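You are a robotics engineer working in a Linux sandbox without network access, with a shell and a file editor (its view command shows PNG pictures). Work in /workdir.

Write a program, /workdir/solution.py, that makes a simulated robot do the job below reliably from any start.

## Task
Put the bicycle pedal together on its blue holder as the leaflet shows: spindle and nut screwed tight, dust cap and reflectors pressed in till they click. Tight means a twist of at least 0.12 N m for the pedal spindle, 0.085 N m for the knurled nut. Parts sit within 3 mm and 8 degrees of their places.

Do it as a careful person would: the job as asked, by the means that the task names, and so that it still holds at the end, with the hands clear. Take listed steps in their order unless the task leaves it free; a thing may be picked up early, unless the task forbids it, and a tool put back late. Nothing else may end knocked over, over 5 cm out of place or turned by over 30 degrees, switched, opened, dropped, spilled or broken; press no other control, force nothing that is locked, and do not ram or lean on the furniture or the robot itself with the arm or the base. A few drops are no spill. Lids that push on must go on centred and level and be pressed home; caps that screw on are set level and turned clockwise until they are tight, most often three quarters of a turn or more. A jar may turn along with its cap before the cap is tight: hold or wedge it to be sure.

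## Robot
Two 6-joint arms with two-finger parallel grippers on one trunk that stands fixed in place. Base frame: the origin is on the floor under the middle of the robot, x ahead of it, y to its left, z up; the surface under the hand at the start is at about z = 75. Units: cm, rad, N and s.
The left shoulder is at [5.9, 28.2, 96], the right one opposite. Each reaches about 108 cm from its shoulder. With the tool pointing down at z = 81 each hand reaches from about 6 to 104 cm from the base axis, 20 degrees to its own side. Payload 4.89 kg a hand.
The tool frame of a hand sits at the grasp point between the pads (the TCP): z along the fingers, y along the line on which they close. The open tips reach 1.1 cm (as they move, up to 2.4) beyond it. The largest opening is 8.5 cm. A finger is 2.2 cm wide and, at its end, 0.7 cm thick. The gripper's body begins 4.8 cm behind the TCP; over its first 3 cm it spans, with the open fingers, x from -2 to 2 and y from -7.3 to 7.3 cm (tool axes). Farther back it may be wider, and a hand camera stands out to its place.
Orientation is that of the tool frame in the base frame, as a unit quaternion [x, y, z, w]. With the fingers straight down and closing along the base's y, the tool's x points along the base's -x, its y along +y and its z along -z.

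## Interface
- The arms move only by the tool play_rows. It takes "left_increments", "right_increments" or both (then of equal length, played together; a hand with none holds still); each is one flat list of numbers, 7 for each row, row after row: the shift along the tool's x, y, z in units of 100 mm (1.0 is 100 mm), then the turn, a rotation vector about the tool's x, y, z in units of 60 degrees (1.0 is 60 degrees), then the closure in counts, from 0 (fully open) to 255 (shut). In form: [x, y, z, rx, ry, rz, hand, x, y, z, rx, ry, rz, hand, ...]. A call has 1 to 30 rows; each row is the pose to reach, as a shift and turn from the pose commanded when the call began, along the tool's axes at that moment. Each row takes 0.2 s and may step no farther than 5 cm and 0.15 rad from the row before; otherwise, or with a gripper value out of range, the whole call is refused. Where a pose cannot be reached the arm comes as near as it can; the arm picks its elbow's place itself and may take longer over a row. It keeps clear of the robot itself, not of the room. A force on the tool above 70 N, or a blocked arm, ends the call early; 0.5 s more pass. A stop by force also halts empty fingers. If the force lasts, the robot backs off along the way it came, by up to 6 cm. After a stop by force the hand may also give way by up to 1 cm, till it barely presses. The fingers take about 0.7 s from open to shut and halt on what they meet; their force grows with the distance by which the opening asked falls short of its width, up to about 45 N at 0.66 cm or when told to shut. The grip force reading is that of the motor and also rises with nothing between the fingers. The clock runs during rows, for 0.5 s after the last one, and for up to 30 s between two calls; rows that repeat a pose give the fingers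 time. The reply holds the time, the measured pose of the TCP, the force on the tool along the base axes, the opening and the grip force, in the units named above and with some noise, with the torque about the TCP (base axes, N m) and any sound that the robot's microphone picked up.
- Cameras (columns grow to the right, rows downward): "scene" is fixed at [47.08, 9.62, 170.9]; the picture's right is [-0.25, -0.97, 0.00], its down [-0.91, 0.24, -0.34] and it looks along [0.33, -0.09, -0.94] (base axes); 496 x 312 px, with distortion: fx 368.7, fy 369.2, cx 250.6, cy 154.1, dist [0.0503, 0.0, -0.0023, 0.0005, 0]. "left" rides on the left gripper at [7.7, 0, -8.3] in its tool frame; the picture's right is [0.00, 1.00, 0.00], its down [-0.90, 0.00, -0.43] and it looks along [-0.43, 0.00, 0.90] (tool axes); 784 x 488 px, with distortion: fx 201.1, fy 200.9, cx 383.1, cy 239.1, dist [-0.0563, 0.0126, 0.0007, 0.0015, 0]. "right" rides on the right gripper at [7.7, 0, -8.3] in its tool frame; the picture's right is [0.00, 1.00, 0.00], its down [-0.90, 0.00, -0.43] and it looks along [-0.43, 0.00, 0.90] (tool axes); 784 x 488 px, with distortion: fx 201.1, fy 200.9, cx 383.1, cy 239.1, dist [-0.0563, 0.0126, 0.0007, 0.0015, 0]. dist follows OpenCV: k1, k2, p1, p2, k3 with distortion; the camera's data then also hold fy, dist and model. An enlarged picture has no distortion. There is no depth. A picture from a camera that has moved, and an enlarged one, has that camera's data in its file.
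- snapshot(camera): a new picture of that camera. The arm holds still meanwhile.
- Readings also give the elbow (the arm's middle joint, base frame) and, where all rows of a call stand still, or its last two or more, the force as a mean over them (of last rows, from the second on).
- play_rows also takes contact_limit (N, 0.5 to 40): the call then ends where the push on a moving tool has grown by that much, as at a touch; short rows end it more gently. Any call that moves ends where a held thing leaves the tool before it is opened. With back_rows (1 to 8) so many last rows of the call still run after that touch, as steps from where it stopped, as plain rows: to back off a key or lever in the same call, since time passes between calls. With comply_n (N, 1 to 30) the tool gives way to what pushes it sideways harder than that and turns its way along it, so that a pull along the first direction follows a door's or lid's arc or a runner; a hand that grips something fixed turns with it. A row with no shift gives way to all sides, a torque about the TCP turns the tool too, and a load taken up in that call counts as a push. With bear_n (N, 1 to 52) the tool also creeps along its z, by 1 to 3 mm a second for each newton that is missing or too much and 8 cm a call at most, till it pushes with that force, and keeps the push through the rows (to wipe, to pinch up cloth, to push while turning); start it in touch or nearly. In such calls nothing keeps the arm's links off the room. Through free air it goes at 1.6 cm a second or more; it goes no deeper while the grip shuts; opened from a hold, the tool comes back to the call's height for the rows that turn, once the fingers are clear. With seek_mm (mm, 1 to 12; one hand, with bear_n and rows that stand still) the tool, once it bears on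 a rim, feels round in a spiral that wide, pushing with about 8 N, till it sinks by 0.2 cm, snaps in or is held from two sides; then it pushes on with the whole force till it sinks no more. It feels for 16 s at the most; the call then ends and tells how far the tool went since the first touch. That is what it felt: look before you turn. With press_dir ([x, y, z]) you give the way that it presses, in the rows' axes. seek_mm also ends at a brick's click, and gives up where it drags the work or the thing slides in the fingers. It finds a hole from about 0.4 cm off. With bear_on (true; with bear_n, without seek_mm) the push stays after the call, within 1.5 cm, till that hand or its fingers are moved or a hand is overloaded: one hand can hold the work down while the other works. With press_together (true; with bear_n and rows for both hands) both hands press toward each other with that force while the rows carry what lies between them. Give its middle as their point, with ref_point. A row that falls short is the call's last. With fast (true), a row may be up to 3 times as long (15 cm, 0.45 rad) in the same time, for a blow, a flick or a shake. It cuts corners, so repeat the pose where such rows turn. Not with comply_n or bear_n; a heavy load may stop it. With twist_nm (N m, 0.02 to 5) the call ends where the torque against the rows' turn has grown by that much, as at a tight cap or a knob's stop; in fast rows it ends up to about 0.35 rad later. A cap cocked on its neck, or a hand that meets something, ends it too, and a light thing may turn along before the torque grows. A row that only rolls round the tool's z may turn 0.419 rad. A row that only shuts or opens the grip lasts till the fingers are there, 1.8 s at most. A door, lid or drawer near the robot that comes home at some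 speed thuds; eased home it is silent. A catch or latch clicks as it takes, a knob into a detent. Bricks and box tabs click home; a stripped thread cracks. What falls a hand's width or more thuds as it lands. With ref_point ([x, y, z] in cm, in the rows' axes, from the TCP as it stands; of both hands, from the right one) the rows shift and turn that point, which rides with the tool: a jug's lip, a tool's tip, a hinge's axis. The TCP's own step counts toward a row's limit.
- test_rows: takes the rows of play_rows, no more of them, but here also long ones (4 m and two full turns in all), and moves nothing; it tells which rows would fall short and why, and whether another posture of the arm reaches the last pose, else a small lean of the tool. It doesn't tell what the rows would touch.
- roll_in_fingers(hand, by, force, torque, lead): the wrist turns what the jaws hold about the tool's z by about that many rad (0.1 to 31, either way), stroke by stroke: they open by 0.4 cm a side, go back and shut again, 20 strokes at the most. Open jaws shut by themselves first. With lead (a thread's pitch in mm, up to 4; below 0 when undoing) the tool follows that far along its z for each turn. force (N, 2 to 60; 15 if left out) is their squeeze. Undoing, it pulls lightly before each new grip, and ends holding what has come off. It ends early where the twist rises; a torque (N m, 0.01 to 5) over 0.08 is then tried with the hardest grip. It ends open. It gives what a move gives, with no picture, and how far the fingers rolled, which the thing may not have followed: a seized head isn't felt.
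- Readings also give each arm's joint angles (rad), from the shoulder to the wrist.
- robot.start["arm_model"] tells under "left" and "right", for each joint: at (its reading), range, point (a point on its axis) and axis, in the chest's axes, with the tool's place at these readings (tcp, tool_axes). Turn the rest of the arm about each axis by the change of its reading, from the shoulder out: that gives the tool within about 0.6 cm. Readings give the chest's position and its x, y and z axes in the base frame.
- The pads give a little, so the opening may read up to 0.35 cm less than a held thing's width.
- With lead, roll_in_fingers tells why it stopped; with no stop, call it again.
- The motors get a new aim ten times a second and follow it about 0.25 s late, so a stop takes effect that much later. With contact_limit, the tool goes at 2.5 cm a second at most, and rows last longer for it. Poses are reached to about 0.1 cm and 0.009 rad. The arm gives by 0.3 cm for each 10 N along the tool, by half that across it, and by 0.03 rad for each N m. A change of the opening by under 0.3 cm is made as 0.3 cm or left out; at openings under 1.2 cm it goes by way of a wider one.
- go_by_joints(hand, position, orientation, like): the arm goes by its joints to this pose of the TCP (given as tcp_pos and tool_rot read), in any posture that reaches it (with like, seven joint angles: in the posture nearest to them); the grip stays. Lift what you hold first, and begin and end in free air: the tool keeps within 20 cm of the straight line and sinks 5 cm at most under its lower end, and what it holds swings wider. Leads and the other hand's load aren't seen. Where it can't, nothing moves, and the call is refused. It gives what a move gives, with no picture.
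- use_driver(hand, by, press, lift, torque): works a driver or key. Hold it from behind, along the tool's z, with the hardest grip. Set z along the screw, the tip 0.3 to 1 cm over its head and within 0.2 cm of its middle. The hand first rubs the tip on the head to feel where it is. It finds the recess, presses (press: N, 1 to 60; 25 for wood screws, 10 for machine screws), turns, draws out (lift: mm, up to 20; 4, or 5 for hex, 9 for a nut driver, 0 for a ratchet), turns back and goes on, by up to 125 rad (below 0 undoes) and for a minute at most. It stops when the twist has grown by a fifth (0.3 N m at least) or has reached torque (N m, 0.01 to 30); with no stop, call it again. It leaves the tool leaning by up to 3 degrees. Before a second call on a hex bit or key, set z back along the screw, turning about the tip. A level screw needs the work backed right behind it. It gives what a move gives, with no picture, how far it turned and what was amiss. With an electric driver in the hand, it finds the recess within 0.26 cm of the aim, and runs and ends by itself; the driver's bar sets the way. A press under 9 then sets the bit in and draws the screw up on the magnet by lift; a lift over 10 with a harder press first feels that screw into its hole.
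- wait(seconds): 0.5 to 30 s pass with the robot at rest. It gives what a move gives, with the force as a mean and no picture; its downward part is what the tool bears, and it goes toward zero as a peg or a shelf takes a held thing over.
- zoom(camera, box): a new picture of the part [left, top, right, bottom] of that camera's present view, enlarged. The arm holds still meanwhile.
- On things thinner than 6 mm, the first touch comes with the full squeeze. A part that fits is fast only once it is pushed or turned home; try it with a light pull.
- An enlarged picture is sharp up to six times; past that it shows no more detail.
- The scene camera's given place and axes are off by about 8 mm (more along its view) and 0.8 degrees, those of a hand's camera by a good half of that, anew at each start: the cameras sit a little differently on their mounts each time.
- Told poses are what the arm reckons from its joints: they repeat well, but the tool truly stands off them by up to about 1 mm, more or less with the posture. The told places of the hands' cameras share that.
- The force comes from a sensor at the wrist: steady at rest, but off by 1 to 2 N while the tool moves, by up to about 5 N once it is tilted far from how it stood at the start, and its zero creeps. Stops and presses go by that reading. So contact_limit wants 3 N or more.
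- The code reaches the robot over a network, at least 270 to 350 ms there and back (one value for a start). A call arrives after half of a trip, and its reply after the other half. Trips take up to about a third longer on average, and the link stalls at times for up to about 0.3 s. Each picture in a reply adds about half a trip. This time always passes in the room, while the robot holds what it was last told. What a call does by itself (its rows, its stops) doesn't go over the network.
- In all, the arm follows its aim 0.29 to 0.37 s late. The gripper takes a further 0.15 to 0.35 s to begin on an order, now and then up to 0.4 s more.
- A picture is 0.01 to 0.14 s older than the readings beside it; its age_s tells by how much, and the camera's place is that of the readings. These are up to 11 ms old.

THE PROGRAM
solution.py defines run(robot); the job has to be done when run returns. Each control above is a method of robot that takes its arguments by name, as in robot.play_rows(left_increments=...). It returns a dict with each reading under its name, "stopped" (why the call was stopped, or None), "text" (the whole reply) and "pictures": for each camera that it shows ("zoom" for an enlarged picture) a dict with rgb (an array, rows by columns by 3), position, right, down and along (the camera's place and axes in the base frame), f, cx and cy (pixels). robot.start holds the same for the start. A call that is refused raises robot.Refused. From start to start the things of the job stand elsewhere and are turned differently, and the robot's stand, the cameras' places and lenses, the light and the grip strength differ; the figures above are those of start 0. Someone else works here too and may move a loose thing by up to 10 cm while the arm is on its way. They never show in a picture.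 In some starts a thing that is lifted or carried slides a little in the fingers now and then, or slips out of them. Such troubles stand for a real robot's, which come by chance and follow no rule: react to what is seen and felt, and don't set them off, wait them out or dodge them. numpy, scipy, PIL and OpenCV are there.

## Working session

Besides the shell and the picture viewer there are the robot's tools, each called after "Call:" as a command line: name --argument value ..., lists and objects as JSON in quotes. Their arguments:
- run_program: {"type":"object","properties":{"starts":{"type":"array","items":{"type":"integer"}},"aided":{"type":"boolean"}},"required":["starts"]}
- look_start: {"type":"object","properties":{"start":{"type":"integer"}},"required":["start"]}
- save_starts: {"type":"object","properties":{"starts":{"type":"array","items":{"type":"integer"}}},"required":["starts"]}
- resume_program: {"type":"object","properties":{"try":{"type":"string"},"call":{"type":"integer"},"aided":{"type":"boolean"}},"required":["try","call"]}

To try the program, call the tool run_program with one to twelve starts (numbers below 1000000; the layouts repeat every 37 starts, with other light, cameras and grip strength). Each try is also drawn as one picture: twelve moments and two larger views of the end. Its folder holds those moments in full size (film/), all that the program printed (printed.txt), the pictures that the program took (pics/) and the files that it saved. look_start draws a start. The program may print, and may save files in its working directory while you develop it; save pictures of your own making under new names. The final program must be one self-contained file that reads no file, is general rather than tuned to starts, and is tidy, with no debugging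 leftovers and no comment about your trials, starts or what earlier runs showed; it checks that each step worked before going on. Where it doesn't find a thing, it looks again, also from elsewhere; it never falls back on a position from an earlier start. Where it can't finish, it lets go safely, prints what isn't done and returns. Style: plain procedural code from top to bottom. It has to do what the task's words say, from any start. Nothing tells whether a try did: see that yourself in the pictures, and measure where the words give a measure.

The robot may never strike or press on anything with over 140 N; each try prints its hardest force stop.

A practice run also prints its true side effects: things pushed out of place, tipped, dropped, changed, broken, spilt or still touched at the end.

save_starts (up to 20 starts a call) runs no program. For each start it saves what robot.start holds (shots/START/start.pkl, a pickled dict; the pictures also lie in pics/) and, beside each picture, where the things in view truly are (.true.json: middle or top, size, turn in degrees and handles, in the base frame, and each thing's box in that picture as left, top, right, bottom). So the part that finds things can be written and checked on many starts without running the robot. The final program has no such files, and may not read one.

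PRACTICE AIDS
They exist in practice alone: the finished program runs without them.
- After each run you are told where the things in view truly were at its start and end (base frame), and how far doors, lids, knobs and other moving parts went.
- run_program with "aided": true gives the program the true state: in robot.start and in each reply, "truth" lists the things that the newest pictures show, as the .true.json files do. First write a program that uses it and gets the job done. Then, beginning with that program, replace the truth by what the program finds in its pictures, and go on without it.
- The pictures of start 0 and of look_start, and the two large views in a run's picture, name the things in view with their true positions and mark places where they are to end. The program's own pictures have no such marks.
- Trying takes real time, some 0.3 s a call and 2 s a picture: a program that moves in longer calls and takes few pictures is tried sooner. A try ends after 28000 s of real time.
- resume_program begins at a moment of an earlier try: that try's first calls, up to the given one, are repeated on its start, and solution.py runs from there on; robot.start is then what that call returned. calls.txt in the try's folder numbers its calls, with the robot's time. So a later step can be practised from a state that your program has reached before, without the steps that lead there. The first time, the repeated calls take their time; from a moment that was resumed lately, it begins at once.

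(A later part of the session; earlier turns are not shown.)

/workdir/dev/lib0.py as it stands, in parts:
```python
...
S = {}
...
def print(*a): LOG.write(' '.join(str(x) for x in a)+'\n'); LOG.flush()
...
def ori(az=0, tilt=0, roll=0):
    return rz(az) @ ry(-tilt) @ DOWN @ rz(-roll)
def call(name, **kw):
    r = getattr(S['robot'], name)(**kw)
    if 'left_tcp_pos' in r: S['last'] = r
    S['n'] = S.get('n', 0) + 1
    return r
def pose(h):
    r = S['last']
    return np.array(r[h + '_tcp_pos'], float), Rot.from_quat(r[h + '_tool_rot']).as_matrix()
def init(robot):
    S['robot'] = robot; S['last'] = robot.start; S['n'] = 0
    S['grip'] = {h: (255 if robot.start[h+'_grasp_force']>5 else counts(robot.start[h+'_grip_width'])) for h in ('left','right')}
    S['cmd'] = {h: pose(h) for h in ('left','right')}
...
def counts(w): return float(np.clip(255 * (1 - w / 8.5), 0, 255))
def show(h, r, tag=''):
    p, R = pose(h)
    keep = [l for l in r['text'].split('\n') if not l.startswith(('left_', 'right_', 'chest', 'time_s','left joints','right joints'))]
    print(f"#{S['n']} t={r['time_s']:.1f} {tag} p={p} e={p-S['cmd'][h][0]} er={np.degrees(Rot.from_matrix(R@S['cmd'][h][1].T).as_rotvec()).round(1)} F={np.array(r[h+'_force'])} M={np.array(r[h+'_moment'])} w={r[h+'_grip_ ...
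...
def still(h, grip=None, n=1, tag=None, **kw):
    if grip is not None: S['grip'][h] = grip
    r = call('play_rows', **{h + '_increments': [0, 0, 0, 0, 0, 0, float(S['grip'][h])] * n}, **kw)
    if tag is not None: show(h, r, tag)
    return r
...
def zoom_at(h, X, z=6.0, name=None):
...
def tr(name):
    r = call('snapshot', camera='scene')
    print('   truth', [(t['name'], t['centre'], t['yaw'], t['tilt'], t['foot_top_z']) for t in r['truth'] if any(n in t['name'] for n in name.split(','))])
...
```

View /workdir/start0/pics/000_scene.png

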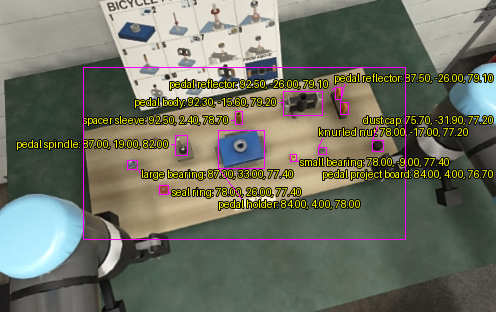

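```bash
cd /workdir; for i in 3 4 5 6 7; do echo "--- e$i"; cat dev/e$i.py; done; ls runs/002_start0 runs/002_start0/pics runs/008_start0 runs/008_start0/pics; cat shots/0/pics/000_scene.true.json | head -80
```

```text
--- e3
def run(robot):
    init(robot)
    h='left'
    still(h,counts(2.0),tag='open')
    move(h,[84,4,87.8],ori(60,0),tag='set')
    still(h,255,n=2,tag='grip')
    az=60
    for k in range(10):
        az+=1.5
        move(h,R=ori(az,0),tag='undo %.1f'%az)
    tr('spindle')
    move(h,R=ori(100,0),tag='undo'); az=100
    tr('spindle')
    move(h,R=ori(70,0),tag='do'); az=70
    tr('spindle')
    for k in range(20):
        az-=2
        move(h,R=ori(az,0),tag='do %.1f'%az)
        if k%5==4: tr('spindle')
    move(h,R=ori(0,0),tag='do'); tr('spindle')
    still(h,counts(2.0),tag='open')
    tr('spindle')
--- e4
def run(robot):
    init(robot)
    T=truth()
    H=np.array(T['pedal spindle'][0]['centre'])-[3,15,0]; H[2]=79.8
    home={h:pose(h) for h in ('left','right')}
    data=[]
    for h,s in (('left',1),('right',-1)):
        tg=[H, H+([3,29,-2] if s>0 else [-6,-13,-2])]
        for az,t,dx,dy,z in [(0,0,-4,6,92),(50,0,-5,6,92),(-60,0,-6,6,92),(-110,0,-8,6,92),(-30,30,-2,2,93),(10,30,-2,0,93),(-70,25,-4,4,93),(-20,15,-4,10,100),(0,0,-2,22,92),(-60,0,-2,22,92),(-20,25,2,22,93)]:
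            p=np.array([H[0]+dx,H[1]+s*dy,z]); R=ori(az*s,t)
            while joints(h,p,R)[0]>80.3: p[:2]+=np.array([-0.9,0.4*s])
            r=move(h,p,R,tag='v')
            print('   ',joints(h,p,R),r[h+'_joint angles'])
            for k,X in enumerate(tg):
                if (k==1)!=(dy>20) and not (z==100): continue
                pic=zoom_at(h,X,6)
                data.append((h,k,X,pic,pose(h),r[h+'_joint angles'],S['cmd'][h]))
        move(h,[60,30*s,100],ori(0,0))
        if s>0:
            r=move('right',[66,-12,100],ori(0,0),grip=counts(3))
            zoom_at(h,[66,-12,108],3,'grip1')
            r=move('right',[66,-12,100],ori(90,0))
            zoom_at(h,[66,-12,108],3,'grip2')
            still('right',0)
    pickle.dump(data,open('cal.pkl','wb'))
    still('left',255,n=3,tag='shut')
--- e5
def at(h,G,R,zg,**kw): return move(h,np.array(G,float)-R[:,2]*zg,R,**kw)
def transfer(h,name,src,w,zg,Rs,Rd,H,ztop,zend,obs,lim=4):
    src=np.array(src,float); H=np.array(H,float)
    at(h,[*S['cmd'][h][0][:2],92],S['cmd'][h][1],zg)
    at(h,[*src[:2],91],Rs,zg,grip=counts(w+1.2))
    at(h,src,Rs,zg,tag='at '+name)
    zoom_at(h,src,6,name+'0')
    still(h,255,tag='grip')
    at(h,[*src[:2],ztop+0.7],Rs,zg,step=3,tag='lift')
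    at(h,[*H[:2],ztop+0.7],Rd,zg,tag='over')
    zoom_at(h,[*H[:2],89.5],6,name+'1')
    at(h,[*H[:2],zend],Rd,zg,step=0.5,contact_limit=lim,tag='down')
    zoom_at(obs,[*H[:2],82 if zend<86 else 87],6,name+'2')
def release(h,name,w,obs,z=82):
    still(h,counts(w+1.0),tag='open')
    p,R=S['cmd'][h]
    move(h,[*p[:2],93])
    zoom_at(obs,[84,4,z],6,name+'3')
    tr(name)
def run(robot):
    init(robot)
    h='left'; o=np.array([-0.05,0.08,0.05]); H=np.array([84,4,0])+o
    still(h,counts(2.0))
    move(h,[84,4,94]); move(h,[80,10,94],ori(0,0))
    zoom_at('right',[84,4,81],6,'sp_lo'); zoom_at('right',[84,4,87],6,'sp_hi')
    transfer(h,'seal',[78,26,77.4]+o,2.3,1.9,ori(0,25),ori(-25,25),H,89.4,80.5,'right')
    release(h,'seal',2.3,'right')
    transfer(h,'large',[87,33,77.4]+o,2.2,1.9,ori(0,25),ori(-25,25),H,89.6,81,'right')
    release(h,'large',2.2,'right')
    transfer(h,'sleeve',[92.5,2.4,80.2]+o,1.4,1.2,ori(-40,15),ori(-25,15),H,93.2,85,'right')
    release(h,'sleeve',1.4,'right',85)
    zoom_at(h,[84,4,88],6,'sleeve4')
    move(h,[80,22,93],ori(-60,20),grip=0)
    h='right'; o=np.array([-0.08,0.03,0.08]); H=np.array([84,4,0])+o
    move(h,[80,-14,94],ori(0,0))
    zoom_at('left',[84,-14,102],2.5,'g1')
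    move(h,[80,-14,94],ori(-60,0),grip=counts(3))
    zoom_at('left',[84,-14,102],2.5,'g2')
    move(h,[80,-14,94],ori(30,0))
    zoom_at('left',[84,-14,102],2.5,'g3')
    transfer(h,'body',[92.3,-15.6,81.3]+o,2.8,1.4,ori(86,15),ori(90,15),H,94.5,85,'left')
    release(h,'body',2.8,'left',85)
    transfer(h,'small',[78,-9,77.4]+o,1.8,2.0,ori(25,10),ori(25,10),H,89.6,86,'left')
    release(h,'small',1.8,'left',87)
    zoom_at(h,[84,4,88],6,'small4')
    transfer(h,'nut',[78,-17,77.25]+o,1.7,2.1,ori(70,10),ori(70,10),H,89.6,86,'left')
    tr('nut,body,small')
--- e6
def run(robot):
    init(robot)
    h='left'
    P=np.array([83,5,96.]); R=ori(-25,15)
    move(h,P,R,tag='a')
    still(h,tag='s'); still(h,tag='s')
    for ax in range(3):
        out=[]
        for d in [.02,.02,.02,.02,.05,.05,-.02,-.02,-.02,-.02,-.05,-.05,-.05,.05]:
            P[ax]+=d; move(h,P,R); out.append(np.round((pose(h)[0]-[83,5,96])*10,1))
        print('axis',ax); print(np.array(out).T)
    out=[]
    for k in range(8):
        P[2]-=0.6; move(h,P,R,step=0.3); out.append(np.r_[np.round((pose(h)[0]-P)*10,1),np.degrees(Rot.from_matrix(pose(h)[1]@R.T).as_rotvec()).round(1)])
    print('descent'); print(np.array(out).T)
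    move(h,[66,22,96],ori(-80,75))
    for nm,az,g in (('a',10,0),('b',100,counts(3)),('c',10,counts(3)),('d',10,255)):
        move('right',[69,-4,90],ori(az,0),grip=g,hold=4)
        pic=zoom_at(h,[69,-4,96],2.6,'grip'+nm)
        pickle.dump((pic,pose('right')),open('grip'+nm+'.pkl','wb'))
    move(h,[60,30,100],ori(0,0))
    h='right'
    move(h,[88,-33,90],ori(0,0),grip=0); move(h,[90,-31,83],ori(90,20))
    zoom_at(h,[90,-26,80],4,'reflback')
    move(h,[88,-33,90],ori(0,0)); move(h,[93,-3,92],ori(0,60))
    call('snapshot',camera='right')
    zoom_at(h,[106,-3,80],3,'leaf1'); zoom_at(h,[106,7,80],5,'leaf2'); zoom_at(h,[106,-6,80],5,'leaf3')
    print([t for t in call('snapshot',camera='right')['truth'] if 'leaf' in t['name']])
--- e7
def run(robot):
    init(robot)
    h='left'
    P=np.array([83,5,90.]); R=ori(-25,15)
    move(h,P,R,tag='a')
    D=[]
    for ax in range(3):
        for d in [.02,.02,.02,.02,.05,-.02,-.02,-.02,-.02,-.05]:
            P[ax]+=d; r=move(h,P,R); pic=zoom_at(h,[84,4,79.8],6)
            D.append((P.copy(),pose(h),pic,r[h+'_joint angles']))
    for k in range(6):
        P[2]-=0.6; r=move(h,P,R,step=0.3); pic=zoom_at(h,[84,4,79.8],6)
        D.append((P.copy(),pose(h),pic,r[h+'_joint angles']))
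    pickle.dump(D,open('small.pkl','wb'))
runs/002_start0:
calls.txt
film
film.png
pics
printed.txt
solution.py

runs/002_start0/pics:
000_left.json
000_left.png
000_right.json
000_right.png
000_scene.json
000_scene.png
001_zoom.json
001_zoom.png
002_zoom.json
002_zoom.png
003_zoom.json
003_zoom.png
004_zoom.json
004_zoom.png
005_zoom.json
005_zoom.png
006_zoom.json
006_zoom.png
007_zoom.json
007_zoom.png
008_zoom.json
008_zoom.png

runs/008_start0:
body0.pkl
body1.pkl
body2.pkl
body3.pkl
calls.txt
film
film.png
g1.pkl
g2.pkl
g3.pkl
large0.pkl
large1.pkl
large2.pkl
large3.pkl
log.txt
nut0.pkl
nut1.pkl
nut2.pkl
pics
printed.txt
seal0.pkl
seal1.pkl
seal2.pkl
seal3.pkl
sleeve0.pkl
sleeve1.pkl
sleeve2.pkl
sleeve3.pkl
sleeve4.pkl
small0.pkl
small1.pkl
small2.pkl
small3.pkl
small4.pkl
solution.py
sp_hi.pkl
sp_lo.pkl

runs/008_start0/pics:
050_zoom.json
050_zoom.png
051_zoom.json
051_zoom.png
056_zoom.json
056_zoom.png
060_zoom.json
060_zoom.png
063_zoom.json
063_zoom.png
066_zoom.json
066_zoom.png
067_scene.json
067_scene.png
071_zoom.json
071_zoom.png
076_zoom.json
076_zoom.png
078_zoom.json
078_zoom.png
081_zoom.json
081_zoom.png
082_scene.json
082_scene.png
086_zoom.json
086_zoom.png
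090_zoom.json
090_zoom.png
093_zoom.json
093_zoom.png
096_zoom.json
096_zoom.png
097_scene.json
097_scene.png
098_zoom.json
098_zoom.png
101_zoom.json
101_zoom.png
103_zoom.json
103_zoom.png
105_zoom.json
105_zoom.png
110_zoom.json
110_zoom.png
114_zoom.json
114_zoom.png
116_zoom.json
116_zoom.png
120_zoom.json
120_zoom.png
121_scene.json
121_scene.png
125_zoom.json
125_zoom.png
129_zoom.json
129_zoom.png
131_zoom.json
131_zoom.png
135_zoom.json
135_zoom.png
136_scene.json
136_scene.png
137_zoom.json
137_zoom.png
141_zoom.json
141_zoom.png
145_zoom.json
145_zoom.png
147_zoom.json
147_zoom.png
148_scene.json
148_scene.png
{"time_s": 0.0, "things": [{"name": "seal ring", "centre": [78.0, 26.0, 77.4], "size": [2.3, 2.2, 0.4], "yaw": -90.0, "tilt": 0, "foot_top_z": [77.2, 77.6], "box": [159, 185, 168, 194]}, {"name": "large bearing", "centre": [87.0, 33.0, 77.4], "size": [2.2, 2.1, 0.8], "yaw": -90.0, "tilt": 0, "foot_top_z": [77.0, 77.8], "box": [127, 160, 137, 169]}, {"name": "spacer sleeve", "centre": [92.5, 2.4, 78.7], "size": [1.4, 1.3, 5.0], "yaw": -162.0, "tilt": 0, "foot_top_z": [76.2, 81.2], "box": [235, 111, 242, 124]}, {"name": "pedal body", "centre": [92.3, -15.6, 79.2], "size": [9.9, 2.8, 6.1], "yaw": 86.0, "tilt": 0, "foot_top_z": [76.2, 82.3], "box": [283, 91, 322, 115]}, {"name": "small bearing", "centre": [78.0, -9.0, 77.4], "size": [1.8, 1.7, 0.8], "yaw": -90.0, "tilt": 0, "foot_top_z": [77.0, 77.8], "box": [290, 154, 296, 161]}, {"name": "pedal spindle", "centre": [87.0, 19.0, 82.0], "size": [2.3, 2.0, 10.5], "yaw": -90.0, "tilt": 0, "foot_top_z": [76.8, 87.3], "box": [175, 135, 187, 155]}, {"name": "knurled nut", "centre": [78.0, -17.0, 77.2], "size": [1.7, 1.7, 0.9], "yaw": -90.0, "tilt": 0, "foot_top_z": [76.8, 77.7], "box": [318, 147, 326, 154]}, {"name":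 "dust cap", "centre": [75.7, -31.9, 77.2], "size": [2.6, 2.6, 2.0], "yaw": -161.0, "tilt": 0, "foot_top_z": [76.2, 78.1], "box": [372, 140, 383, 151]}, {"name": "pedal reflector", "centre": [87.5, -26.0, 79.1], "size": [0.6, 1.6, 5.0], "yaw": -90.0, "tilt": 0, "foot_top_z": [76.6, 81.6], "box": [340, 102, 348, 114]}, {"name": "pedal reflector", "centre": [92.5, -26.0, 79.1], "size": [0.6, 1.6, 5.0], "yaw": -90.0, "tilt": 0, "foot_top_z": [76.6, 81.6], "box": [335, 87, 341, 99]}, {"name": "pedal holder", "centre": [84.0, 4.0, 78.0], "size": [11.0, 8.0, 3.6], "yaw": -90.0, "tilt": 0, "foot_top_z": [76.2, 79.8], "box": [218, 130, 264, 168]}, {"name": "pedal project board", "centre": [84.0, 4.0, 76.7], "size": [82.0, 33.0, 3.4], "yaw": -90.0, "tilt": 0, "foot_top_z": [75.0, 78.4], "box": [83, 67, 405, 239]}]}
```

```bash
cd /workdir; cat tab.py; python3 tab.py; cat mont.py pk.py; cat runs/008_start0/log.txt | cut -c1-260 | tail -70
```

```text
import json,numpy as np,pickle,sys
for s in sys.argv[1:]:
    T={}
    for c in ['scene','left','right']:
        for t in json.load(open(f'shots/{s}/pics/000_{c}.true.json'))['things']:
            T[(t['name'],tuple(t['centre']))]=t
    T=list(T.values())
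    h=dict([t for t in T if t['name']=='pedal spindle'][0]); a=np.radians(h['yaw']+90); h['centre']=list(np.round(np.array(h['centre'][:2])-np.array([[np.cos(a),-np.sin(a)],[np.sin(a),np.cos(a)]])@[3,15],1))
    a=np.radians(h['yaw']+90); R=np.array([[np.cos(a),np.sin(a)],[-np.sin(a),np.cos(a)]])
    st=pickle.load(open(f'shots/{s}/start.pkl','rb'))
    print(s,'holder',np.array(h['centre']),h['yaw'],'L',st['left_tcp_pos'],'R',st['right_tcp_pos'],st['chest position'], 'cam',st['pictures']['scene']['position'], st['pictures']['scene']['f'], st['pictures']['left']['f'])
    o=''
    for t in sorted(T,key=lambda t:t['name']):
        if t['name'] in ('pedal holder','pedal project board','pedal spindle'): continue
        d=R@(np.array(t['centre'][:2])-h['centre'][:2])
        o+=f"{t['name'].replace('pedal ','')[:7]}({d[0]:.1f},{d[1]:.1f},{t['centre'][2]:.1f},{t['yaw']-h['yaw']:.0f}) "
    print('    ',o)
import sys,cv2,numpy as np
def mont(files,out,cols=2,scale=1.0):
    ims=[cv2.imread(f) if isinstance(f,str) else f for f in files]
    ims=[cv2.resize(i,None,fx=scale,fy=scale,interpolation=cv2.INTER_CUBIC if scale>1 else cv2.INTER_AREA) for i in ims]
    h=max(i.shape[0] for i in ims);w=max(i.shape[1] for i in ims)
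    rows=(len(ims)+cols-1)//cols
    M=np.zeros((rows*h,cols*w,3),np.uint8)
    for k,i in enumerate(ims):
        M[k//cols*h:k//cols*h+i.shape[0],k%cols*w:k%cols*w+i.shape[1]]=i
    cv2.imwrite(out,M)
if __name__=='__main__':
    mont(sys.argv[4:],sys.argv[1],int(sys.argv[2]),float(sys.argv[3]))
import sys,pickle,cv2,numpy as np
from mont import mont
# pk.py run cols scale crop names...
run,cols,sc,crop=sys.argv[1],int(sys.argv[2]),float(sys.argv[3]),int(sys.argv[4])
ims=[]
for n in sys.argv[5:]:
    im=pickle.load(open(f'runs/{run}/{n}.pkl','rb'))[0]['rgb'][::-1,::-1,::-1]
    im=im[:,crop:784-crop].copy(); cv2.putText(im,n,(5,20),0,0.7,(255,0,255),2); ims.append(im)
mont(ims,'pics/m.png',cols,sc)
#8 t=234.2 at seal p=[77.08 26.05 79.18] e=[-0.067 -0.03   0.008] er=[-0.2  0.  -0. ] F=[ 0.1 -0.5 -0.9] M=[ 0.09 -0.06 -0.01] w=3.56 g=0.1 None []
#10 t=236.6 grip p=[77.07 26.04 79.16] e=[-0.077 -0.04  -0.012] er=[-0.2  0.  -0. ] F=[ 0.  -0.8 -0.5] M=[ 0.12 -0.05  0.  ] w=2.28 g=44.6 None []
#11 t=238.7 lift p=[77.1  26.05 91.76] e=[-0.047 -0.03  -0.062] er=[-0.2  0.  -0. ] F=[ 0.3 -0.6 -1.5] M=[ 0.11 -0.06 -0.03] w=2.28 g=44.9 None []
#12 t=241.0 over p=[83.24  4.42 91.86] e=[0.018 0.001 0.038] er=[-0.2  0.1  0.4] F=[ 1.1 -0.7 -1.4] M=[0.07 0.09 0.  ] w=2.28 g=44.8 None []
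#14 t=246.1 down p=[83.2   4.42 83.89] e=[0. 0. 0.] er=[0. 0. 0.] F=[ 0.8 -0.6 -0.4] M=[ 0.08  0.15 -0.01] w=2.28 g=44.9 stopped in row 19 (left hand): the force on the tool changed []
#16 t=248.3 open p=[83.21  4.42 83.93] e=[0.01 0.   0.04] er=[0. 0. 0.] F=[ 1.1 -1.  -0.9] M=[0.13 0.11 0.02] w=3.28 g=0.1 None []
   truth [('seal ring', [84.0, 4.0, 81.2], -113.0, 0, [81.0, 81.4])]
#22 t=257.6 at large p=[86.32 32.94 79.25] e=[ 0.173 -0.14   0.078] er=[ 0.  -0.3 -0.1] F=[ 0.6 -0.6 -0.4] M=[ 0.1   0.02 -0.01] w=3.28 g=0.0 None []
#24 t=260.7 grip p=[86.33 33.06 79.26] e=[ 0.183 -0.02   0.088] er=[ 0.  -0.3 -0.1] F=[ 0.4 -0.6 -0.6] M=[ 0.1  -0.01 -0.01] w=2.2 g=44.7 None []
#25 t=262.7 lift p=[86.25 33.07 92.11] e=[ 0.103 -0.01   0.088] er=[ 0.  -0.3 -0.1] F=[ 0.  -0.9 -1.5] M=[ 0.14 -0.11 -0.01] w=2.2 g=45.3 None []
#26 t=265.3 over p=[83.22  4.33 92.07] e=[-0.002 -0.089  0.048] er=[ 0.1 -0.1 -0.2] F=[ 0.6 -0.4 -1.1] M=[0.05 0.04 0.  ] w=2.2 g=44.4 None []
#28 t=270.3 down p=[83.32  4.36 84.31] e=[0. 0. 0.] er=[0. 0. 0.] F=[ 2.4 -1.6  0. ] M=[0.1  0.08 0.  ] w=2.2 g=44.5 stopped in row 18 (left hand): the force on the tool changed []
#30 t=272.4 open p=[83.17  4.42 84.35] e=[-0.15  0.06  0.04] er=[0. 0. 0.] F=[ 0.9 -0.9 -0.5] M=[0.12 0.1  0.01] w=3.16 g=0.0 None []
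   truth [('large bearing', [83.9, 4.1, 82.4], -115.0, 10, [81.8, 82.9])]
#36 t=279.8 at sleeve p=[92.09  2.73 81.47] e=[-0.122  0.05   0.061] er=[ 0.  -0.2 -0.4] F=[ 1.3 -0.8 -0.2] M=[0.11 0.19 0.  ] w=2.56 g=0.0 None []
#38 t=281.9 grip p=[92.09  2.73 81.46] e=[-0.122  0.05   0.051] er=[ 0.  -0.2 -0.4] F=[ 1.  -0.3  0. ] M=[ 0.04  0.15 -0.01] w=1.4 g=44.8 None []
#39 t=283.9 lift p=[92.05  2.74 95.11] e=[-0.162  0.06   0.051] er=[ 0.  -0.2 -0.4] F=[ 0.8 -0.6 -1.4] M=[ 0.08  0.08 -0.01] w=1.4 g=44.6 None []
#40 t=285.5 over p=[83.56  4.23 95.07] e=[-0.109  0.019  0.011] er=[-0.1  0.1 -0.2] F=[ 1.1 -0.7 -1.3] M=[0.11 0.13 0.  ] w=1.4 g=44.2 None []
#42 t=290.2 down p=[83.52  4.23 88.17] e=[0. 0. 0.] er=[0. 0. 0.] F=[ 0.8 -0.4  0.5] M=[0.06 0.1  0.01] w=1.4 g=44.9 stopped in row 16 (left hand): the force on the tool changed []
#44 t=292.3 open p=[83.52  4.23 88.17] e=[0. 0. 0.] er=[0. 0. 0.] F=[ 1.3 -0.6 -0.2] M=[0.1  0.19 0.01] w=2.37 g=0.0 None []
   truth [('spacer sleeve', [84.0, 4.0, 85.4], -146.0, 1, [82.9, 87.9])]
#58 t=313.8 at body p=[ 92.2  -15.94  82.74] e=[ 0.005 -0.009  0.008] er=[-0.   0.  -0.1] F=[0.2 0.5 0.9] M=[-0.14  0.01  0.02] w=3.96 g=0.1 None []
#60 t=316.1 grip p=[ 92.18 -15.94  82.76] e=[-0.015 -0.009  0.028] er=[-0.   0.  -0.1] F=[0.4 0.5 1.2] M=[-0.13  0.04  0.02] w=2.8 g=44.7 None []
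#61 t=318.1 lift p=[ 92.23 -15.91  96.61] e=[0.035 0.021 0.058] er=[-0.   0.  -0.1] F=[-0.1  0.3 -1.3] M=[-0.08 -0.01 -0.01] w=2.8 g=44.8 None []
#62 t=320.6 over p=[83.93  3.68 96.61] e=[0.01  0.012 0.058] er=[ 0.2 -0.1  0.1] F=[-0.6  0.3 -1.2] M=[-0.06 -0.09 -0.02] w=2.8 g=44.7 None []
#64 t=325.4 down p=[83.92  3.69 89.18] e=[0. 0. 0.] er=[0. 0. 0.] F=[-0.3  0.4  1.1] M=[-0.07 -0.01  0.01] w=2.8 g=44.7 stopped in row 17 (right hand): the force on the tool change []
#66 t=327.6 open p=[83.92  3.69 89.18] e=[0. 0. 0.] er=[0. 0. 0.] F=[-0.2  0.2  0.8] M=[-0.07 -0.03  0.  ] w=3.84 g=0.0 None []
   truth [('pedal body', [84.0, 4.0, 85.6], 90.0, 2, [82.4, 88.8])]
#72 t=335.6 at small p=[77.53 -9.15 79.55] e=[-0.075 -0.033  0.1  ] er=[-0.5  0.1 -0.1] F=[0.2 0.5 0. ] M=[-0.09  0.02  0.01] w=3.04 g=0.1 None []
#74 t=338.0 grip p=[77.52 -9.15 79.55] e=[-0.085 -0.033  0.1  ] er=[-0.3  0.1 -0.1] F=[0.4 0.1 0.4] M=[-0.04  0.06  0.03] w=1.76 g=44.5 None []
#75 t=340.0 lift p=[77.59 -9.11 92.35] e=[-0.015  0.007  0.08 ] er=[-0.4  0.2 -0.1] F=[ 0.1  0.3 -0.1] M=[-0.07  0.01 -0.01] w=1.76 g=44.8 None []
#76 t=341.8 over p=[83.61  3.9  92.32] e=[0.005 0.017 0.05 ] er=[-0.4  0.2 -0.1] F=[-0.2  0.2 -0.1] M=[-0.06 -0.04  0.01] w=1.76 g=44.6 None []
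#78 t=344.0 down p=[83.56  3.9  91.51] e=[0. 0. 0.] er=[0. 0. 0.] F=[-1.3  0.1  1.3] M=[-0.1   0.04  0.01] w=1.76 g=44.3 stopped in row 4 (right hand): the force on the tool changed []
#80 t=346.2 open p=[83.64  3.88 91.56] e=[ 0.08 -0.02  0.05] er=[0. 0. 0.] F=[-0.3  0.1  0.4] M=[-0.03 -0.03  0.02] w=2.84 g=0.1 None []
   truth [('small bearing', [84.1, 4.0, 89.4], -89.0, 1, [88.9, 89.8])]
#87 t=354.5 at nut p=[ 77.83 -17.3   79.31] e=[ 0.035  0.013 -0.088] er=[ 0.2 -0.1 -0. ] F=[0.  0.3 0.2] M=[-0.08  0.01  0.02] w=2.84 g=0.0 None []
#89 t=356.9 grip p=[ 77.84 -17.3   79.4 ] e=[0.045 0.013 0.002] er=[ 0.2 -0.1 -0. ] F=[0.  0.3 0.4] M=[-0.07  0.01  0.01] w=1.68 g=44.8 None []
#90 t=358.9 lift p=[ 77.87 -17.33  92.34] e=[ 0.075 -0.017 -0.028] er=[ 0.2 -0.1 -0. ] F=[ 0.1  0.4 -0.2] M=[-0.06  0.02  0.  ] w=1.68 g=44.5 None []
#91 t=362.0 over p=[83.83  3.57 92.4 ] e=[ 0.035 -0.117  0.032] er=[ 0.2 -0.1 -0. ] F=[-0.2 -0.1  0. ] M=[-0.01 -0.02  0.02] w=1.68 g=44.6 None []
#93 t=363.9 down p=[83.83  3.55 92.35] e=[0. 0. 0.] er=[0. 0. 0.] F=[0.  0.2 0.4] M=[-0.07  0.02  0.02] w=1.68 g=44.5 stopped in row 2 (right hand): the force on the tool changed []
   truth [('pedal body', [84.0, 4.0, 85.6], 90.0, 2, [82.4, 88.8]), ('small bearing', [84.1, 4.0, 89.3], -89.0, 0, [88.9, 89.8]), ('knurled nut', [84.0, 3.9, 90.2], -90.0, 0, [89.8, 90.7])]
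```

```bash
cd /workdir; python3 mont.py pics/m.png 2 1.0 runs/002_start0/pics/00{1,2,3,4}_zoom.png; python3 mont.py pics/m2.png 2 1.0 runs/002_start0/pics/00{5,6,7,8}_zoom.png; python3 tab.py $(seq 0 19)
```

```text
0 holder [84.  4.] -90.0 L [57.95, 28.05, 106.87] R [62.14, -23.37, 102.69] [-0.01, 0.0, 96.0] cam [ 47.08   9.62 170.9 ] 368.7 201.1
     dust ca(-8.3,-35.9,77.2,-71) knurled(-6.0,-21.0,77.2,0) large b(3.0,29.0,77.4,0) body(8.3,-19.6,79.2,176) reflect(3.5,-30.0,79.1,0) reflect(8.5,-30.0,79.1,0) seal ri(-6.0,22.0,77.4,0) small b(-6.0,-13.0,77.4,0) spacer (8.5,-1.6,78.7,-72) 
1 holder [89.  9.] -90.0 L [68.24, 42.39, 107.28] R [62.6, -18.84, 102.34] [0.0, 0.01, 96.0] cam [ 57.78 -36.83 155.92] 390.8 201.1
     dust ca(-14.9,-13.9,77.2,68) knurled(-6.0,-21.0,77.2,0) large b(3.0,29.0,77.4,0) body(3.6,-21.3,79.2,176) reflect(3.5,-30.0,79.1,0) reflect(8.5,-30.0,79.1,0) seal ri(-6.0,22.0,77.4,0) small b(-6.0,-13.0,77.4,0) spacer (-4.7,18.7,78.7,234) 
2 holder [84.  4.] -90.0 L [59.22, 25.02, 107.45] R [58.56, -28.78, 101.11] [0.0, 0.0, 96.0] cam [ 58.15   7.22 173.77] 328.9 201.1
     dust ca(-11.9,0.4,77.2,5) knurled(-6.0,-21.0,77.2,0) large b(3.0,29.0,77.4,0) body(15.9,-16.2,79.2,198) reflect(3.5,-30.0,79.1,0) reflect(8.5,-30.0,79.1,0) seal ri(-6.0,22.0,77.4,0) small b(-6.0,-13.0,77.4,0) spacer (12.1,-3.4,78.7,216) 
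3 holder [84.  4.] -90.0 L [66.1, 31.67, 105.73] R [53.81, -28.2, 103.19] [0.0, 0.0, 96.0] cam [ 56.26   2.28 175.19] 399.1 201.1
     dust ca(-10.5,-33.4,77.2,57) knurled(-6.0,-21.0,77.2,0) large b(3.0,29.0,77.4,0) body(15.2,4.5,79.2,157) reflect(3.5,-30.0,79.1,0) reflect(8.5,-30.0,79.1,0) seal ri(-6.0,22.0,77.4,0) small b(-6.0,-13.0,77.4,0) spacer (10.1,-2.8,78.7,264) 
4 holder [84.  4.] -90.0 L [57.9, 19.21, 108.61] R [50.12, -25.06, 111.22] [-0.0, 0.01, 96.01] cam [ 61.46  31.65 175.47] 378.4 201.1
     dust ca(-10.5,-3.0,77.2,-16) knurled(-6.0,-21.0,77.2,0) large b(3.0,29.0,77.4,0) body(12.1,-4.7,79.2,60) reflect(3.5,-30.0,79.1,0) reflect(8.5,-30.0,79.1,0) seal ri(-6.0,22.0,77.4,0) small b(-6.0,-13.0,77.4,0) spacer (8.8,14.9,78.7,243) 
5 holder [84.  9.] -90.0 L [70.45, 36.19, 102.97] R [67.53, -21.71, 102.25] [0.01, -0.01, 96.03] cam [ 47.81   4.82 169.2 ] 368.7 201.1
     dust ca(-14.8,-25.7,77.2,187) knurled(-6.0,-21.0,77.2,0) large b(3.0,29.0,77.4,0) body(8.9,-12.0,79.2,70) reflect(3.5,-30.0,79.1,0) reflect(8.5,-30.0,79.1,0) seal ri(-6.0,22.0,77.4,0) small b(-6.0,-13.0,77.4,0) spacer (10.5,-0.4,78.7,125) 
6 holder [84. -6.] -90.0 L [59.21, 15.78, 105.68] R [66.07, -44.66, 106.46] [-0.0, -0.01, 96.0] cam [ 56.87   9.45 172.87] 416.3 201.1
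     dust ca(-14.8,-14.9,77.2,104) knurled(-6.0,-21.0,77.2,0) large b(3.0,29.0,77.4,0) body(10.4,12.5,79.2,100) reflect(3.5,-30.0,79.1,0) reflect(8.5,-30.0,79.1,0) seal ri(-6.0,22.0,77.4,0) small b(-6.0,-13.0,77.4,0) spacer (3.9,-9.7,78.7,60) 
7 holder [84.  9.] -90.0 L [61.3, 24.81, 102.73] R [56.29, -24.85, 110.43] [-0.0, -0.01, 96.0] cam [ 55.58  25.25 175.45] 416.3 201.1
     dust ca(-11.2,-22.4,77.2,140) knurled(-6.0,-21.0,77.2,0) large b(3.0,29.0,77.4,0) body(12.1,-19.9,79.2,136) reflect(3.5,-30.0,79.1,0) reflect(8.5,-30.0,79.1,0) seal ri(-6.0,22.0,77.4,0) small b(-6.0,-13.0,77.4,0) spacer (8.2,3.4,78.7,256) 
8 holder [84.  4.] -90.0 L [49.48, 26.36, 109.47] R [58.78, -29.78, 109.76] [-0.0, 0.02, 96.01] cam [ 62.86   4.14 177.08] 390.8 201.1
     dust ca(-15.8,-28.8,77.2,49) knurled(-6.0,-21.0,77.2,0) large b(3.0,29.0,77.4,0) body(8.0,-4.4,79.2,4) reflect(3.5,-30.0,79.1,0) reflect(8.5,-30.0,79.1,0) seal ri(-6.0,22.0,77.4,0) small b(-6.0,-13.0,77.4,0) spacer (5.1,18.7,78.7,261) 
9 holder [84.  4.] -90.0 L [39.11, 61.72, 104.03] R [58.84, -30.78, 103.41] [0.01, -0.0, 96.0] cam [ 51.94  -5.41 191.77] 404.9 201.1
     dust ca(-14.8,-31.5,77.2,30) knurled(-6.0,-21.0,77.2,0) large b(3.0,29.0,77.4,0) body(8.7,-18.0,79.2,216) reflect(3.5,-30.0,79.1,0) reflect(8.5,-30.0,79.1,0) seal ri(-6.0,22.0,77.4,0) small b(-6.0,-13.0,77.4,0) spacer (-0.3,21.2,78.7,144) 
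10 holder [84.  4.] -90.0 L [63.1, 21.2, 104.32] R [54.57, -28.44, 106.62] [-0.0, -0.02, 95.99] cam [ 47.44  -0.3  173.85] 363.4 201.1
     dust ca(-15.7,-0.2,77.2,2) knurled(-6.0,-21.0,77.2,0) large b(3.0,29.0,77.4,0) body(11.1,7.2,79.2,-61) reflect(3.5,-30.0,79.1,0) reflect(8.5,-30.0,79.1,0) seal ri(-6.0,22.0,77.4,0) small b(-6.0,-13.0,77.4,0) spacer (15.3,17.0,78.7,-90) 
11 holder [84. -1.] -90.0 L [63.02, 19.57, 107.09] R [69.38, -31.48, 102.88] [0.0, 0.01, 96.0] cam [ 47.83  -2.19 171.92] 405.0 201.1
     dust ca(-7.3,-36.7,77.2,-39) knurled(-6.0,-21.0,77.2,0) large b(3.0,29.0,77.4,0) body(5.5,-21.8,79.2,121) reflect(3.5,-30.0,79.1,0) reflect(8.5,-30.0,79.1,0) seal ri(-6.0,22.0,77.4,0) small b(-6.0,-13.0,77.4,0) spacer (13.7,-9.2,78.7,22) 
12 holder [84.  4.] -90.0 L [64.38, 31.94, 104.91] R [65.09, -30.53, 111.3] [0.0, -0.0, 96.0] cam [ 54.78   9.65 173.04] 327.6 201.1
     dust ca(-7.5,-34.2,77.2,265) knurled(-6.0,-21.0,77.2,0) large b(3.0,29.0,77.4,0) body(0.8,-8.8,79.2,270) reflect(3.5,-30.0,79.1,0) reflect(8.5,-30.0,79.1,0) seal ri(-6.0,22.0,77.4,0) small b(-6.0,-13.0,77.4,0) spacer (15.1,1.2,78.7,37) 
13 holder [84. -1.] -90.0 L [52.95, 18.38, 108.08] R [51.58, -22.01, 110.68] [0.01, -0.0, 96.0] cam [ 55.95   2.99 172.54] 416.3 201.1
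     dust ca(-13.8,-13.4,77.2,134) knurled(-6.0,-21.0,77.2,0) large b(3.0,29.0,77.4,0) body(11.3,-14.4,79.2,-61) reflect(3.5,-30.0,79.1,0) reflect(8.5,-30.0,79.1,0) seal ri(-6.0,22.0,77.4,0) small b(-6.0,-13.0,77.4,0) spacer (6.6,7.1,78.7,1) 
14 holder [84.  4.] -90.0 L [59.78, 26.7, 109.73] R [54.17, -29.69, 107.92] [0.0, -0.02, 95.98] cam [ 62.66  21.31 177.28] 416.3 201.1
     dust ca(-10.9,-9.3,77.2,-78) knurled(-6.0,-21.0,77.2,0) large b(3.0,29.0,77.4,0) body(14.6,-7.8,79.2,34) reflect(3.5,-30.0,79.1,0) reflect(8.5,-30.0,79.1,0) seal ri(-6.0,22.0,77.4,0) small b(-6.0,-13.0,77.4,0) spacer (15.2,17.0,78.7,192) 
15 holder [84.  9.] -90.0 L [57.67, 34.27, 101.94] R [53.27, -17.31, 110.71] [0.01, -0.01, 96.0] cam [ 62.2   11.13 176.72] 347.4 201.1
     dust ca(-9.9,-11.9,77.2,76) knurled(-6.0,-21.0,77.2,0) large b(3.0,29.0,77.4,0) body(1.3,-12.7,79.2,7) reflect(3.5,-30.0,79.1,0) reflect(8.5,-30.0,79.1,0) seal ri(-6.0,22.0,77.4,0) small b(-6.0,-13.0,77.4,0) spacer (4.8,21.8,78.7,250) 
16 holder [89.  9.] -90.0 L [54.67, 31.69, 101.16] R [59.2, -20.39, 101.57] [0.01, -0.01, 96.0] cam [ 68.84  10.54 175.08] 356.3 201.1
     dust ca(-12.1,-16.4,77.2,-33) knurled(-6.0,-21.0,77.2,0) large b(3.0,29.0,77.4,0) body(9.5,-19.9,79.2,268) reflect(3.5,-30.0,79.1,0) reflect(8.5,-30.0,79.1,0) seal ri(-6.0,22.0,77.4,0) small b(-6.0,-13.0,77.4,0) spacer (7.1,15.7,78.7,183) 
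17 holder [84.  4.] -90.0 L [64.36, 32.71, 107.19] R [51.46, -22.32, 107.21] [-0.01, -0.01, 96.01] cam [ 63.65   1.93 175.66] 380.3 201.1
     dust ca(-8.2,-33.8,77.2,54) knurled(-6.0,-21.0,77.2,0) large b(3.0,29.0,77.4,0) body(10.1,-10.0,79.2,-89) reflect(3.5,-30.0,79.1,0) reflect(8.5,-30.0,79.1,0) seal ri(-6.0,22.0,77.4,0) small b(-6.0,-13.0,77.4,0) spacer (12.1,11.2,78.7,260) 
18 holder [84. -1.] -90.0 L [60.74, 26.08, 106.07] R [61.67, -36.9, 103.85] [0.0, 0.0, 96.0] cam [ 51.2   13.28 171.56] 323.1 201.1
     dust ca(-9.3,-38.3,77.2,-8) knurled(-6.0,-21.0,77.2,0) large b(3.0,29.0,77.4,0) body(2.6,-17.0,79.2,34) reflect(3.5,-30.0,79.1,0) reflect(8.5,-30.0,79.1,0) seal ri(-6.0,22.0,77.4,0) small b(-6.0,-13.0,77.4,0) spacer (8.6,14.0,78.7,102) 
19 holder [89.  4.] -90.0 L [61.38, 23.19, 101.04] R [62.97, -24.09, 105.87] [0.01, -0.02, 96.02] cam [ 62.44   4.81 174.27] 405.7 201.1
     dust ca(-13.4,-35.4,77.2,174) knurled(-6.0,-21.0,77.2,0) large b(3.0,29.0,77.4,0) body(7.1,-12.9,79.2,85) reflect(3.5,-30.0,79.1,0) reflect(8.5,-30.0,79.1,0) seal ri(-6.0,22.0,77.4,0) small b(-6.0,-13.0,77.4,0) spacer (-0.2,19.5,78.7,57) 
```

View /workdir/pics/m.png

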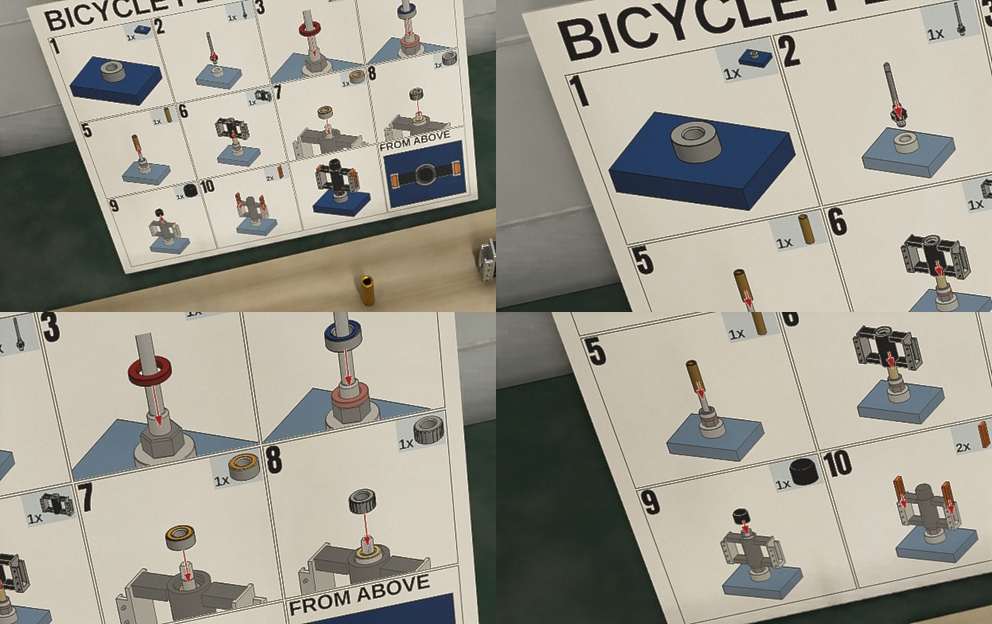

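View /workdir/pics/m2.png

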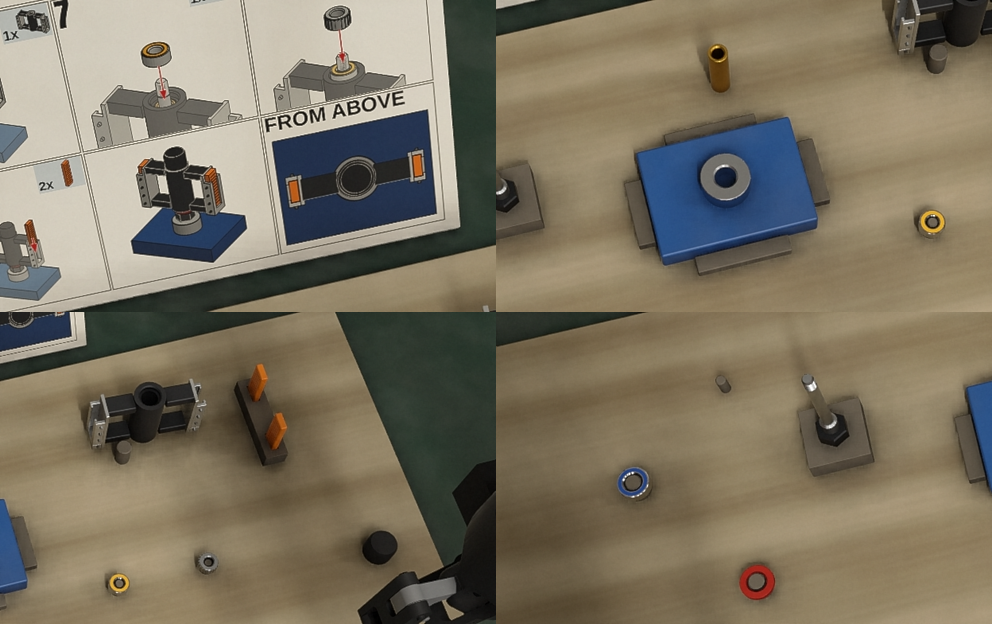

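```bash
cd /workdir/dev; cat >> lib0.py <<'EOF'
def move(h, p=None, R=None, grip=None, step=4.0, turn=0.13, hold=0, tag=None, **kw):
    p0, R0 = S['cmd'][h]
    p = p0 if p is None else np.array(p, float)
    R = R0 if R is None else R
    if grip is not None: S['grip'][h] = grip
    d = R0.T @ (p - p0); w = Rot.from_matrix(R0.T @ R).as_rotvec()
    n = int(max(1, np.ceil(np.linalg.norm(d) / step), np.ceil(np.linalg.norm(w) / turn)))
    if n + hold > 30:
        f = (30 - hold) / n * 0.9
        r = move(h, p0 + f * (p - p0), R0 @ Rot.from_rotvec(w * f).as_matrix(), step=step, turn=turn, tag=tag, **kw)
        if r['stopped']: return r
        return move(h, p, R, step=step, turn=turn, hold=hold, tag=tag, **kw)
    rows = []
    for i in list(range(1, n + 1)) + [n] * hold:
        rows += list(d * i / n / 10) + list(w * i / n / (np.pi / 3)) + [S['grip'][h]]
    r = call('play_rows', **{h + '_increments': [float(x) for x in rows]}, **kw)
    S['cmd'][h] = (p, R)
    if r['stopped']:
        pm, Rm = pose(h)
        a = np.r_[d, 10 * w]; b = np.r_[R0.T @ (pm - p0), 10 * Rot.from_matrix(R0.T @ Rm).as_rotvec()]
        f = a @ b / (a @ a + 1e-9)
        S['cmd'][h] = (p0 + f * (p - p0), R0 @ Rot.from_rotvec(w * f).as_matrix())
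    if tag is not None: show(h, r, tag)
    return r
def at(h,G,R,zg,**kw): return move(h,np.array(G,float)-R[:,2]*zg,R,**kw)
def dz(h,d,**kw): return move(h,S['cmd'][h][0]+[0,0,d],**kw)
def press(h,n,seek=None,rows=3,tag='press'):
    R=S['cmd'][h][1]; kw={'seek_mm':seek} if seek else {}
    r=call('play_rows', **{h + '_increments': [0, 0, 0, 0, 0, 0, float(S['grip'][h])] * rows},bear_n=n,press_dir=[float(x) for x in R.T@[0,0,-1]],**kw)
    show(h,r,tag); print('      ',[l for l in r['text'].split('\n') if not l.startswith(('left_', 'right_', 'chest', 'time_s','left joints','right joints'))])
    S['cmd'][h]=(pose(h)[0],R)
    return r
def resync(h):
    p,R=pose(h); Rc=S['cmd'][h][1]; S['cmd'][h]=(p,Rc)
EOF
cat > e8.py <<'EOF'
def fetch(h,name,src,w,zg,Rs,Rd,H,ztop):
    src=np.array(src,float); H=np.array(H,float)
    p,R=S['cmd'][h]; move(h,[*p[:2],94])
    at(h,[*src[:2],91],Rs,zg,grip=counts(w+1.2))
    at(h,src+[0,0,1.5],Rs,zg)
    resync(h)
    at(h,src,Rs,zg,tag='at '+name)
    zoom_at(h,src,6,name+'0')
    still(h,255,tag='grip')
    zoom_at(h,src,6,name+'g')
    off=pose(h)[0]+pose(h)[1][:,2]*zg-src
    at(h,[*src[:2],ztop+0.7],Rs,zg,step=3,tag='lift')
    at(h,[*H[:2],ztop+0.7],Rd,zg,tag='over')
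    resync(h)
    at(h,[*H[:2],ztop+0.2],Rd,zg,tag='over')
    zoom_at(h,[*H[:2],89.5],6,name+'1')
def part_z(h,zg): p,R=pose(h); return (p+R[:,2]*zg)[2]
def lower(h,zg,zend,lim=9):
    for k in range(3):
        r=dz(h,zend-part_z(h,zg),step=0.5,contact_limit=lim,tag='down')
        print('   part z',part_z(h,zg))
        if part_z(h,zg)<zend+0.35: return
        press(h,9,3,tag='seek')
        print('   part z',part_z(h,zg))
        if part_z(h,zg)<zend+0.35: return
def wiggle(h):
    p0=S['cmd'][h][0].copy()
    for d in ([1,0,0],[-1,0,0],[0,1,0],[0,-1,0]):
        for s in (0.1,0.2): move(h,p0+np.array(d)*s,tag=f'wig {d} {s}')
        move(h,p0)
def release(h,name,w,obs,z=82):
    zoom_at(obs,[84,4,z],6,name+'2')
    still(h,counts(w+1.0),tag='open')
    p,R=S['cmd'][h]
    move(h,[*p[:2],94])
    zoom_at(obs,[84,4,z],6,name+'3')
    tr(name)
def run(robot):
    init(robot)
    h='left'; o=np.array([-0.05,0.08,0.05]); H=np.array([84,4,0])+o
    still(h,counts(2.0))
    move(h,[84,4,94]); move(h,[80,10,94],ori(0,0))
    fetch(h,'seal',[78,26,77.4]+o,2.3,1.9,ori(0,25),ori(-25,25),H,89.4)
    lower(h,1.9,82.6)
    release(h,'seal',2.3,'right')
    fetch(h,'large',[87,33,77.4]+o,2.2,1.9,ori(0,25),ori(-25,25),H,89.6)
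    lower(h,1.9,81.7)
    release(h,'large',2.2,'right')
    fetch(h,'sleeve',[92.5,2.4,80.2]+o,1.4,1.2,ori(-40,15),ori(-25,15),H,93.2)
    lower(h,1.2,87.2)
    wiggle(h)
    lower(h,1.2,86.1)
    release(h,'sleeve',1.4,'right',85)
    move(h,[80,22,93],ori(-60,20),grip=0)
    h='right'; o=np.array([-0.08,0.04,0.08]); H=np.array([84,4,0])+o
    move(h,[80,-14,94],ori(0,0))
    fetch(h,'body',[92.3,-15.6,81.3]+o,2.8,1.4,ori(86,15),ori(90,15),H,94.5)
    lower(h,1.4,86.4)
    release(h,'body',2.8,'left',85)
    fetch(h,'small',[78,-9,77.4]+o,1.8,2.2,ori(25,0),ori(25,0),H,89.6)
    lower(h,2.2,88.5)
    wiggle(h)
    lower(h,2.2,87.6)
    release(h,'small',1.8,'left',87)
    zoom_at(h,[84,4,88],6,'small4')
    fetch(h,'nut',[78,-17,77.25]+o,1.7,2.1,ori(70,0),ori(70,0),H,89.6)
    dz(h,-1.2,step=0.3,contact_limit=5,tag='down'); print(part_z(h,2.1))
    zoom_at('left',[84,4,88],6,'nut2')
    tr('nut,body,small,large,sleeve,seal')
EOF
cat lib0.py e8.py > ../solution.py
```

```text
(no output)
```

Call:
resume_program --try "runs/005_start0" --call 34 --aided true

```text
start 0: the program ran to its end; ended at 541 s after 156 calls; force stops 0; side effects: pd nut is still touched; picture: runs/011_start0/film.png
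truly, at the start (base frame, cm): seal ring middle [78.0, 26.0, 77.4], turned -90.0 degrees; large bearing middle [87.0, 33.0, 77.4], turned -90.0 degrees; spacer sleeve middle [92.5, 2.4, 78.7], turned -162.0 degrees; pedal body middle [92.3, -15.6, 79.2], turned 86.0 degrees; small bearing middle [78.0, -9.0, 77.4], turned -90.0 degrees; pedal spindle middle [87.0, 19.0, 82.0], turned -90.0 degrees; knurled nut middle [78.0, -17.0, 77.2], turned -90.0 degrees; dust cap middle [75.7, -31.9, 77.2], turned -161.0 degrees; pedal reflector middle [87.5, -26.0, 79.1], turned -90.0 degrees; pedal reflector middle [92.5, -26.0, 79.1], turned -90.0 degrees; pedal holder middle [84.0, 4.0, 78.0], turned -90.0 degrees; pedal project board middle [84.0, 4.0, 76.7], turned -90.0 degrees
truly, at the end (base frame, cm): seal ring middle [84.1, 3.9, 81.2], turned -116.0 degrees; large bearing middle [84.1, 4.0, 82.0], turned -113.0 degrees; spacer sleeve middle [84.1, 3.9, 84.8], turned -149.0 degrees; pedal body middle [84.2, 4.0, 84.7], turned 90.0 degrees; small bearing middle [84.1, 3.9, 89.3], turned -85.0 degrees; pedal spindle middle [84.1, 4.0, 83.9], turned -78.0 degrees; knurled nut middle [84.0, 3.9, 90.1], turned -90.0 degrees; dust cap middle [75.7, -31.9, 77.2], turned -161.0 degrees; pedal reflector middle [87.5, -26.0, 79.1], turned -90.0 degrees; pedal reflector middle [92.5, -26.0, 79.1], turned -90.0 degrees; pedal holder middle [84.1, 4.0, 78.0], turned -90.0 degrees; pedal project board middle [84.0, 4.0, 76.7], turned -90.0 degrees; pedal leaflet middle [112.5, 7.5, 88.3], turned -91.0 degrees
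```

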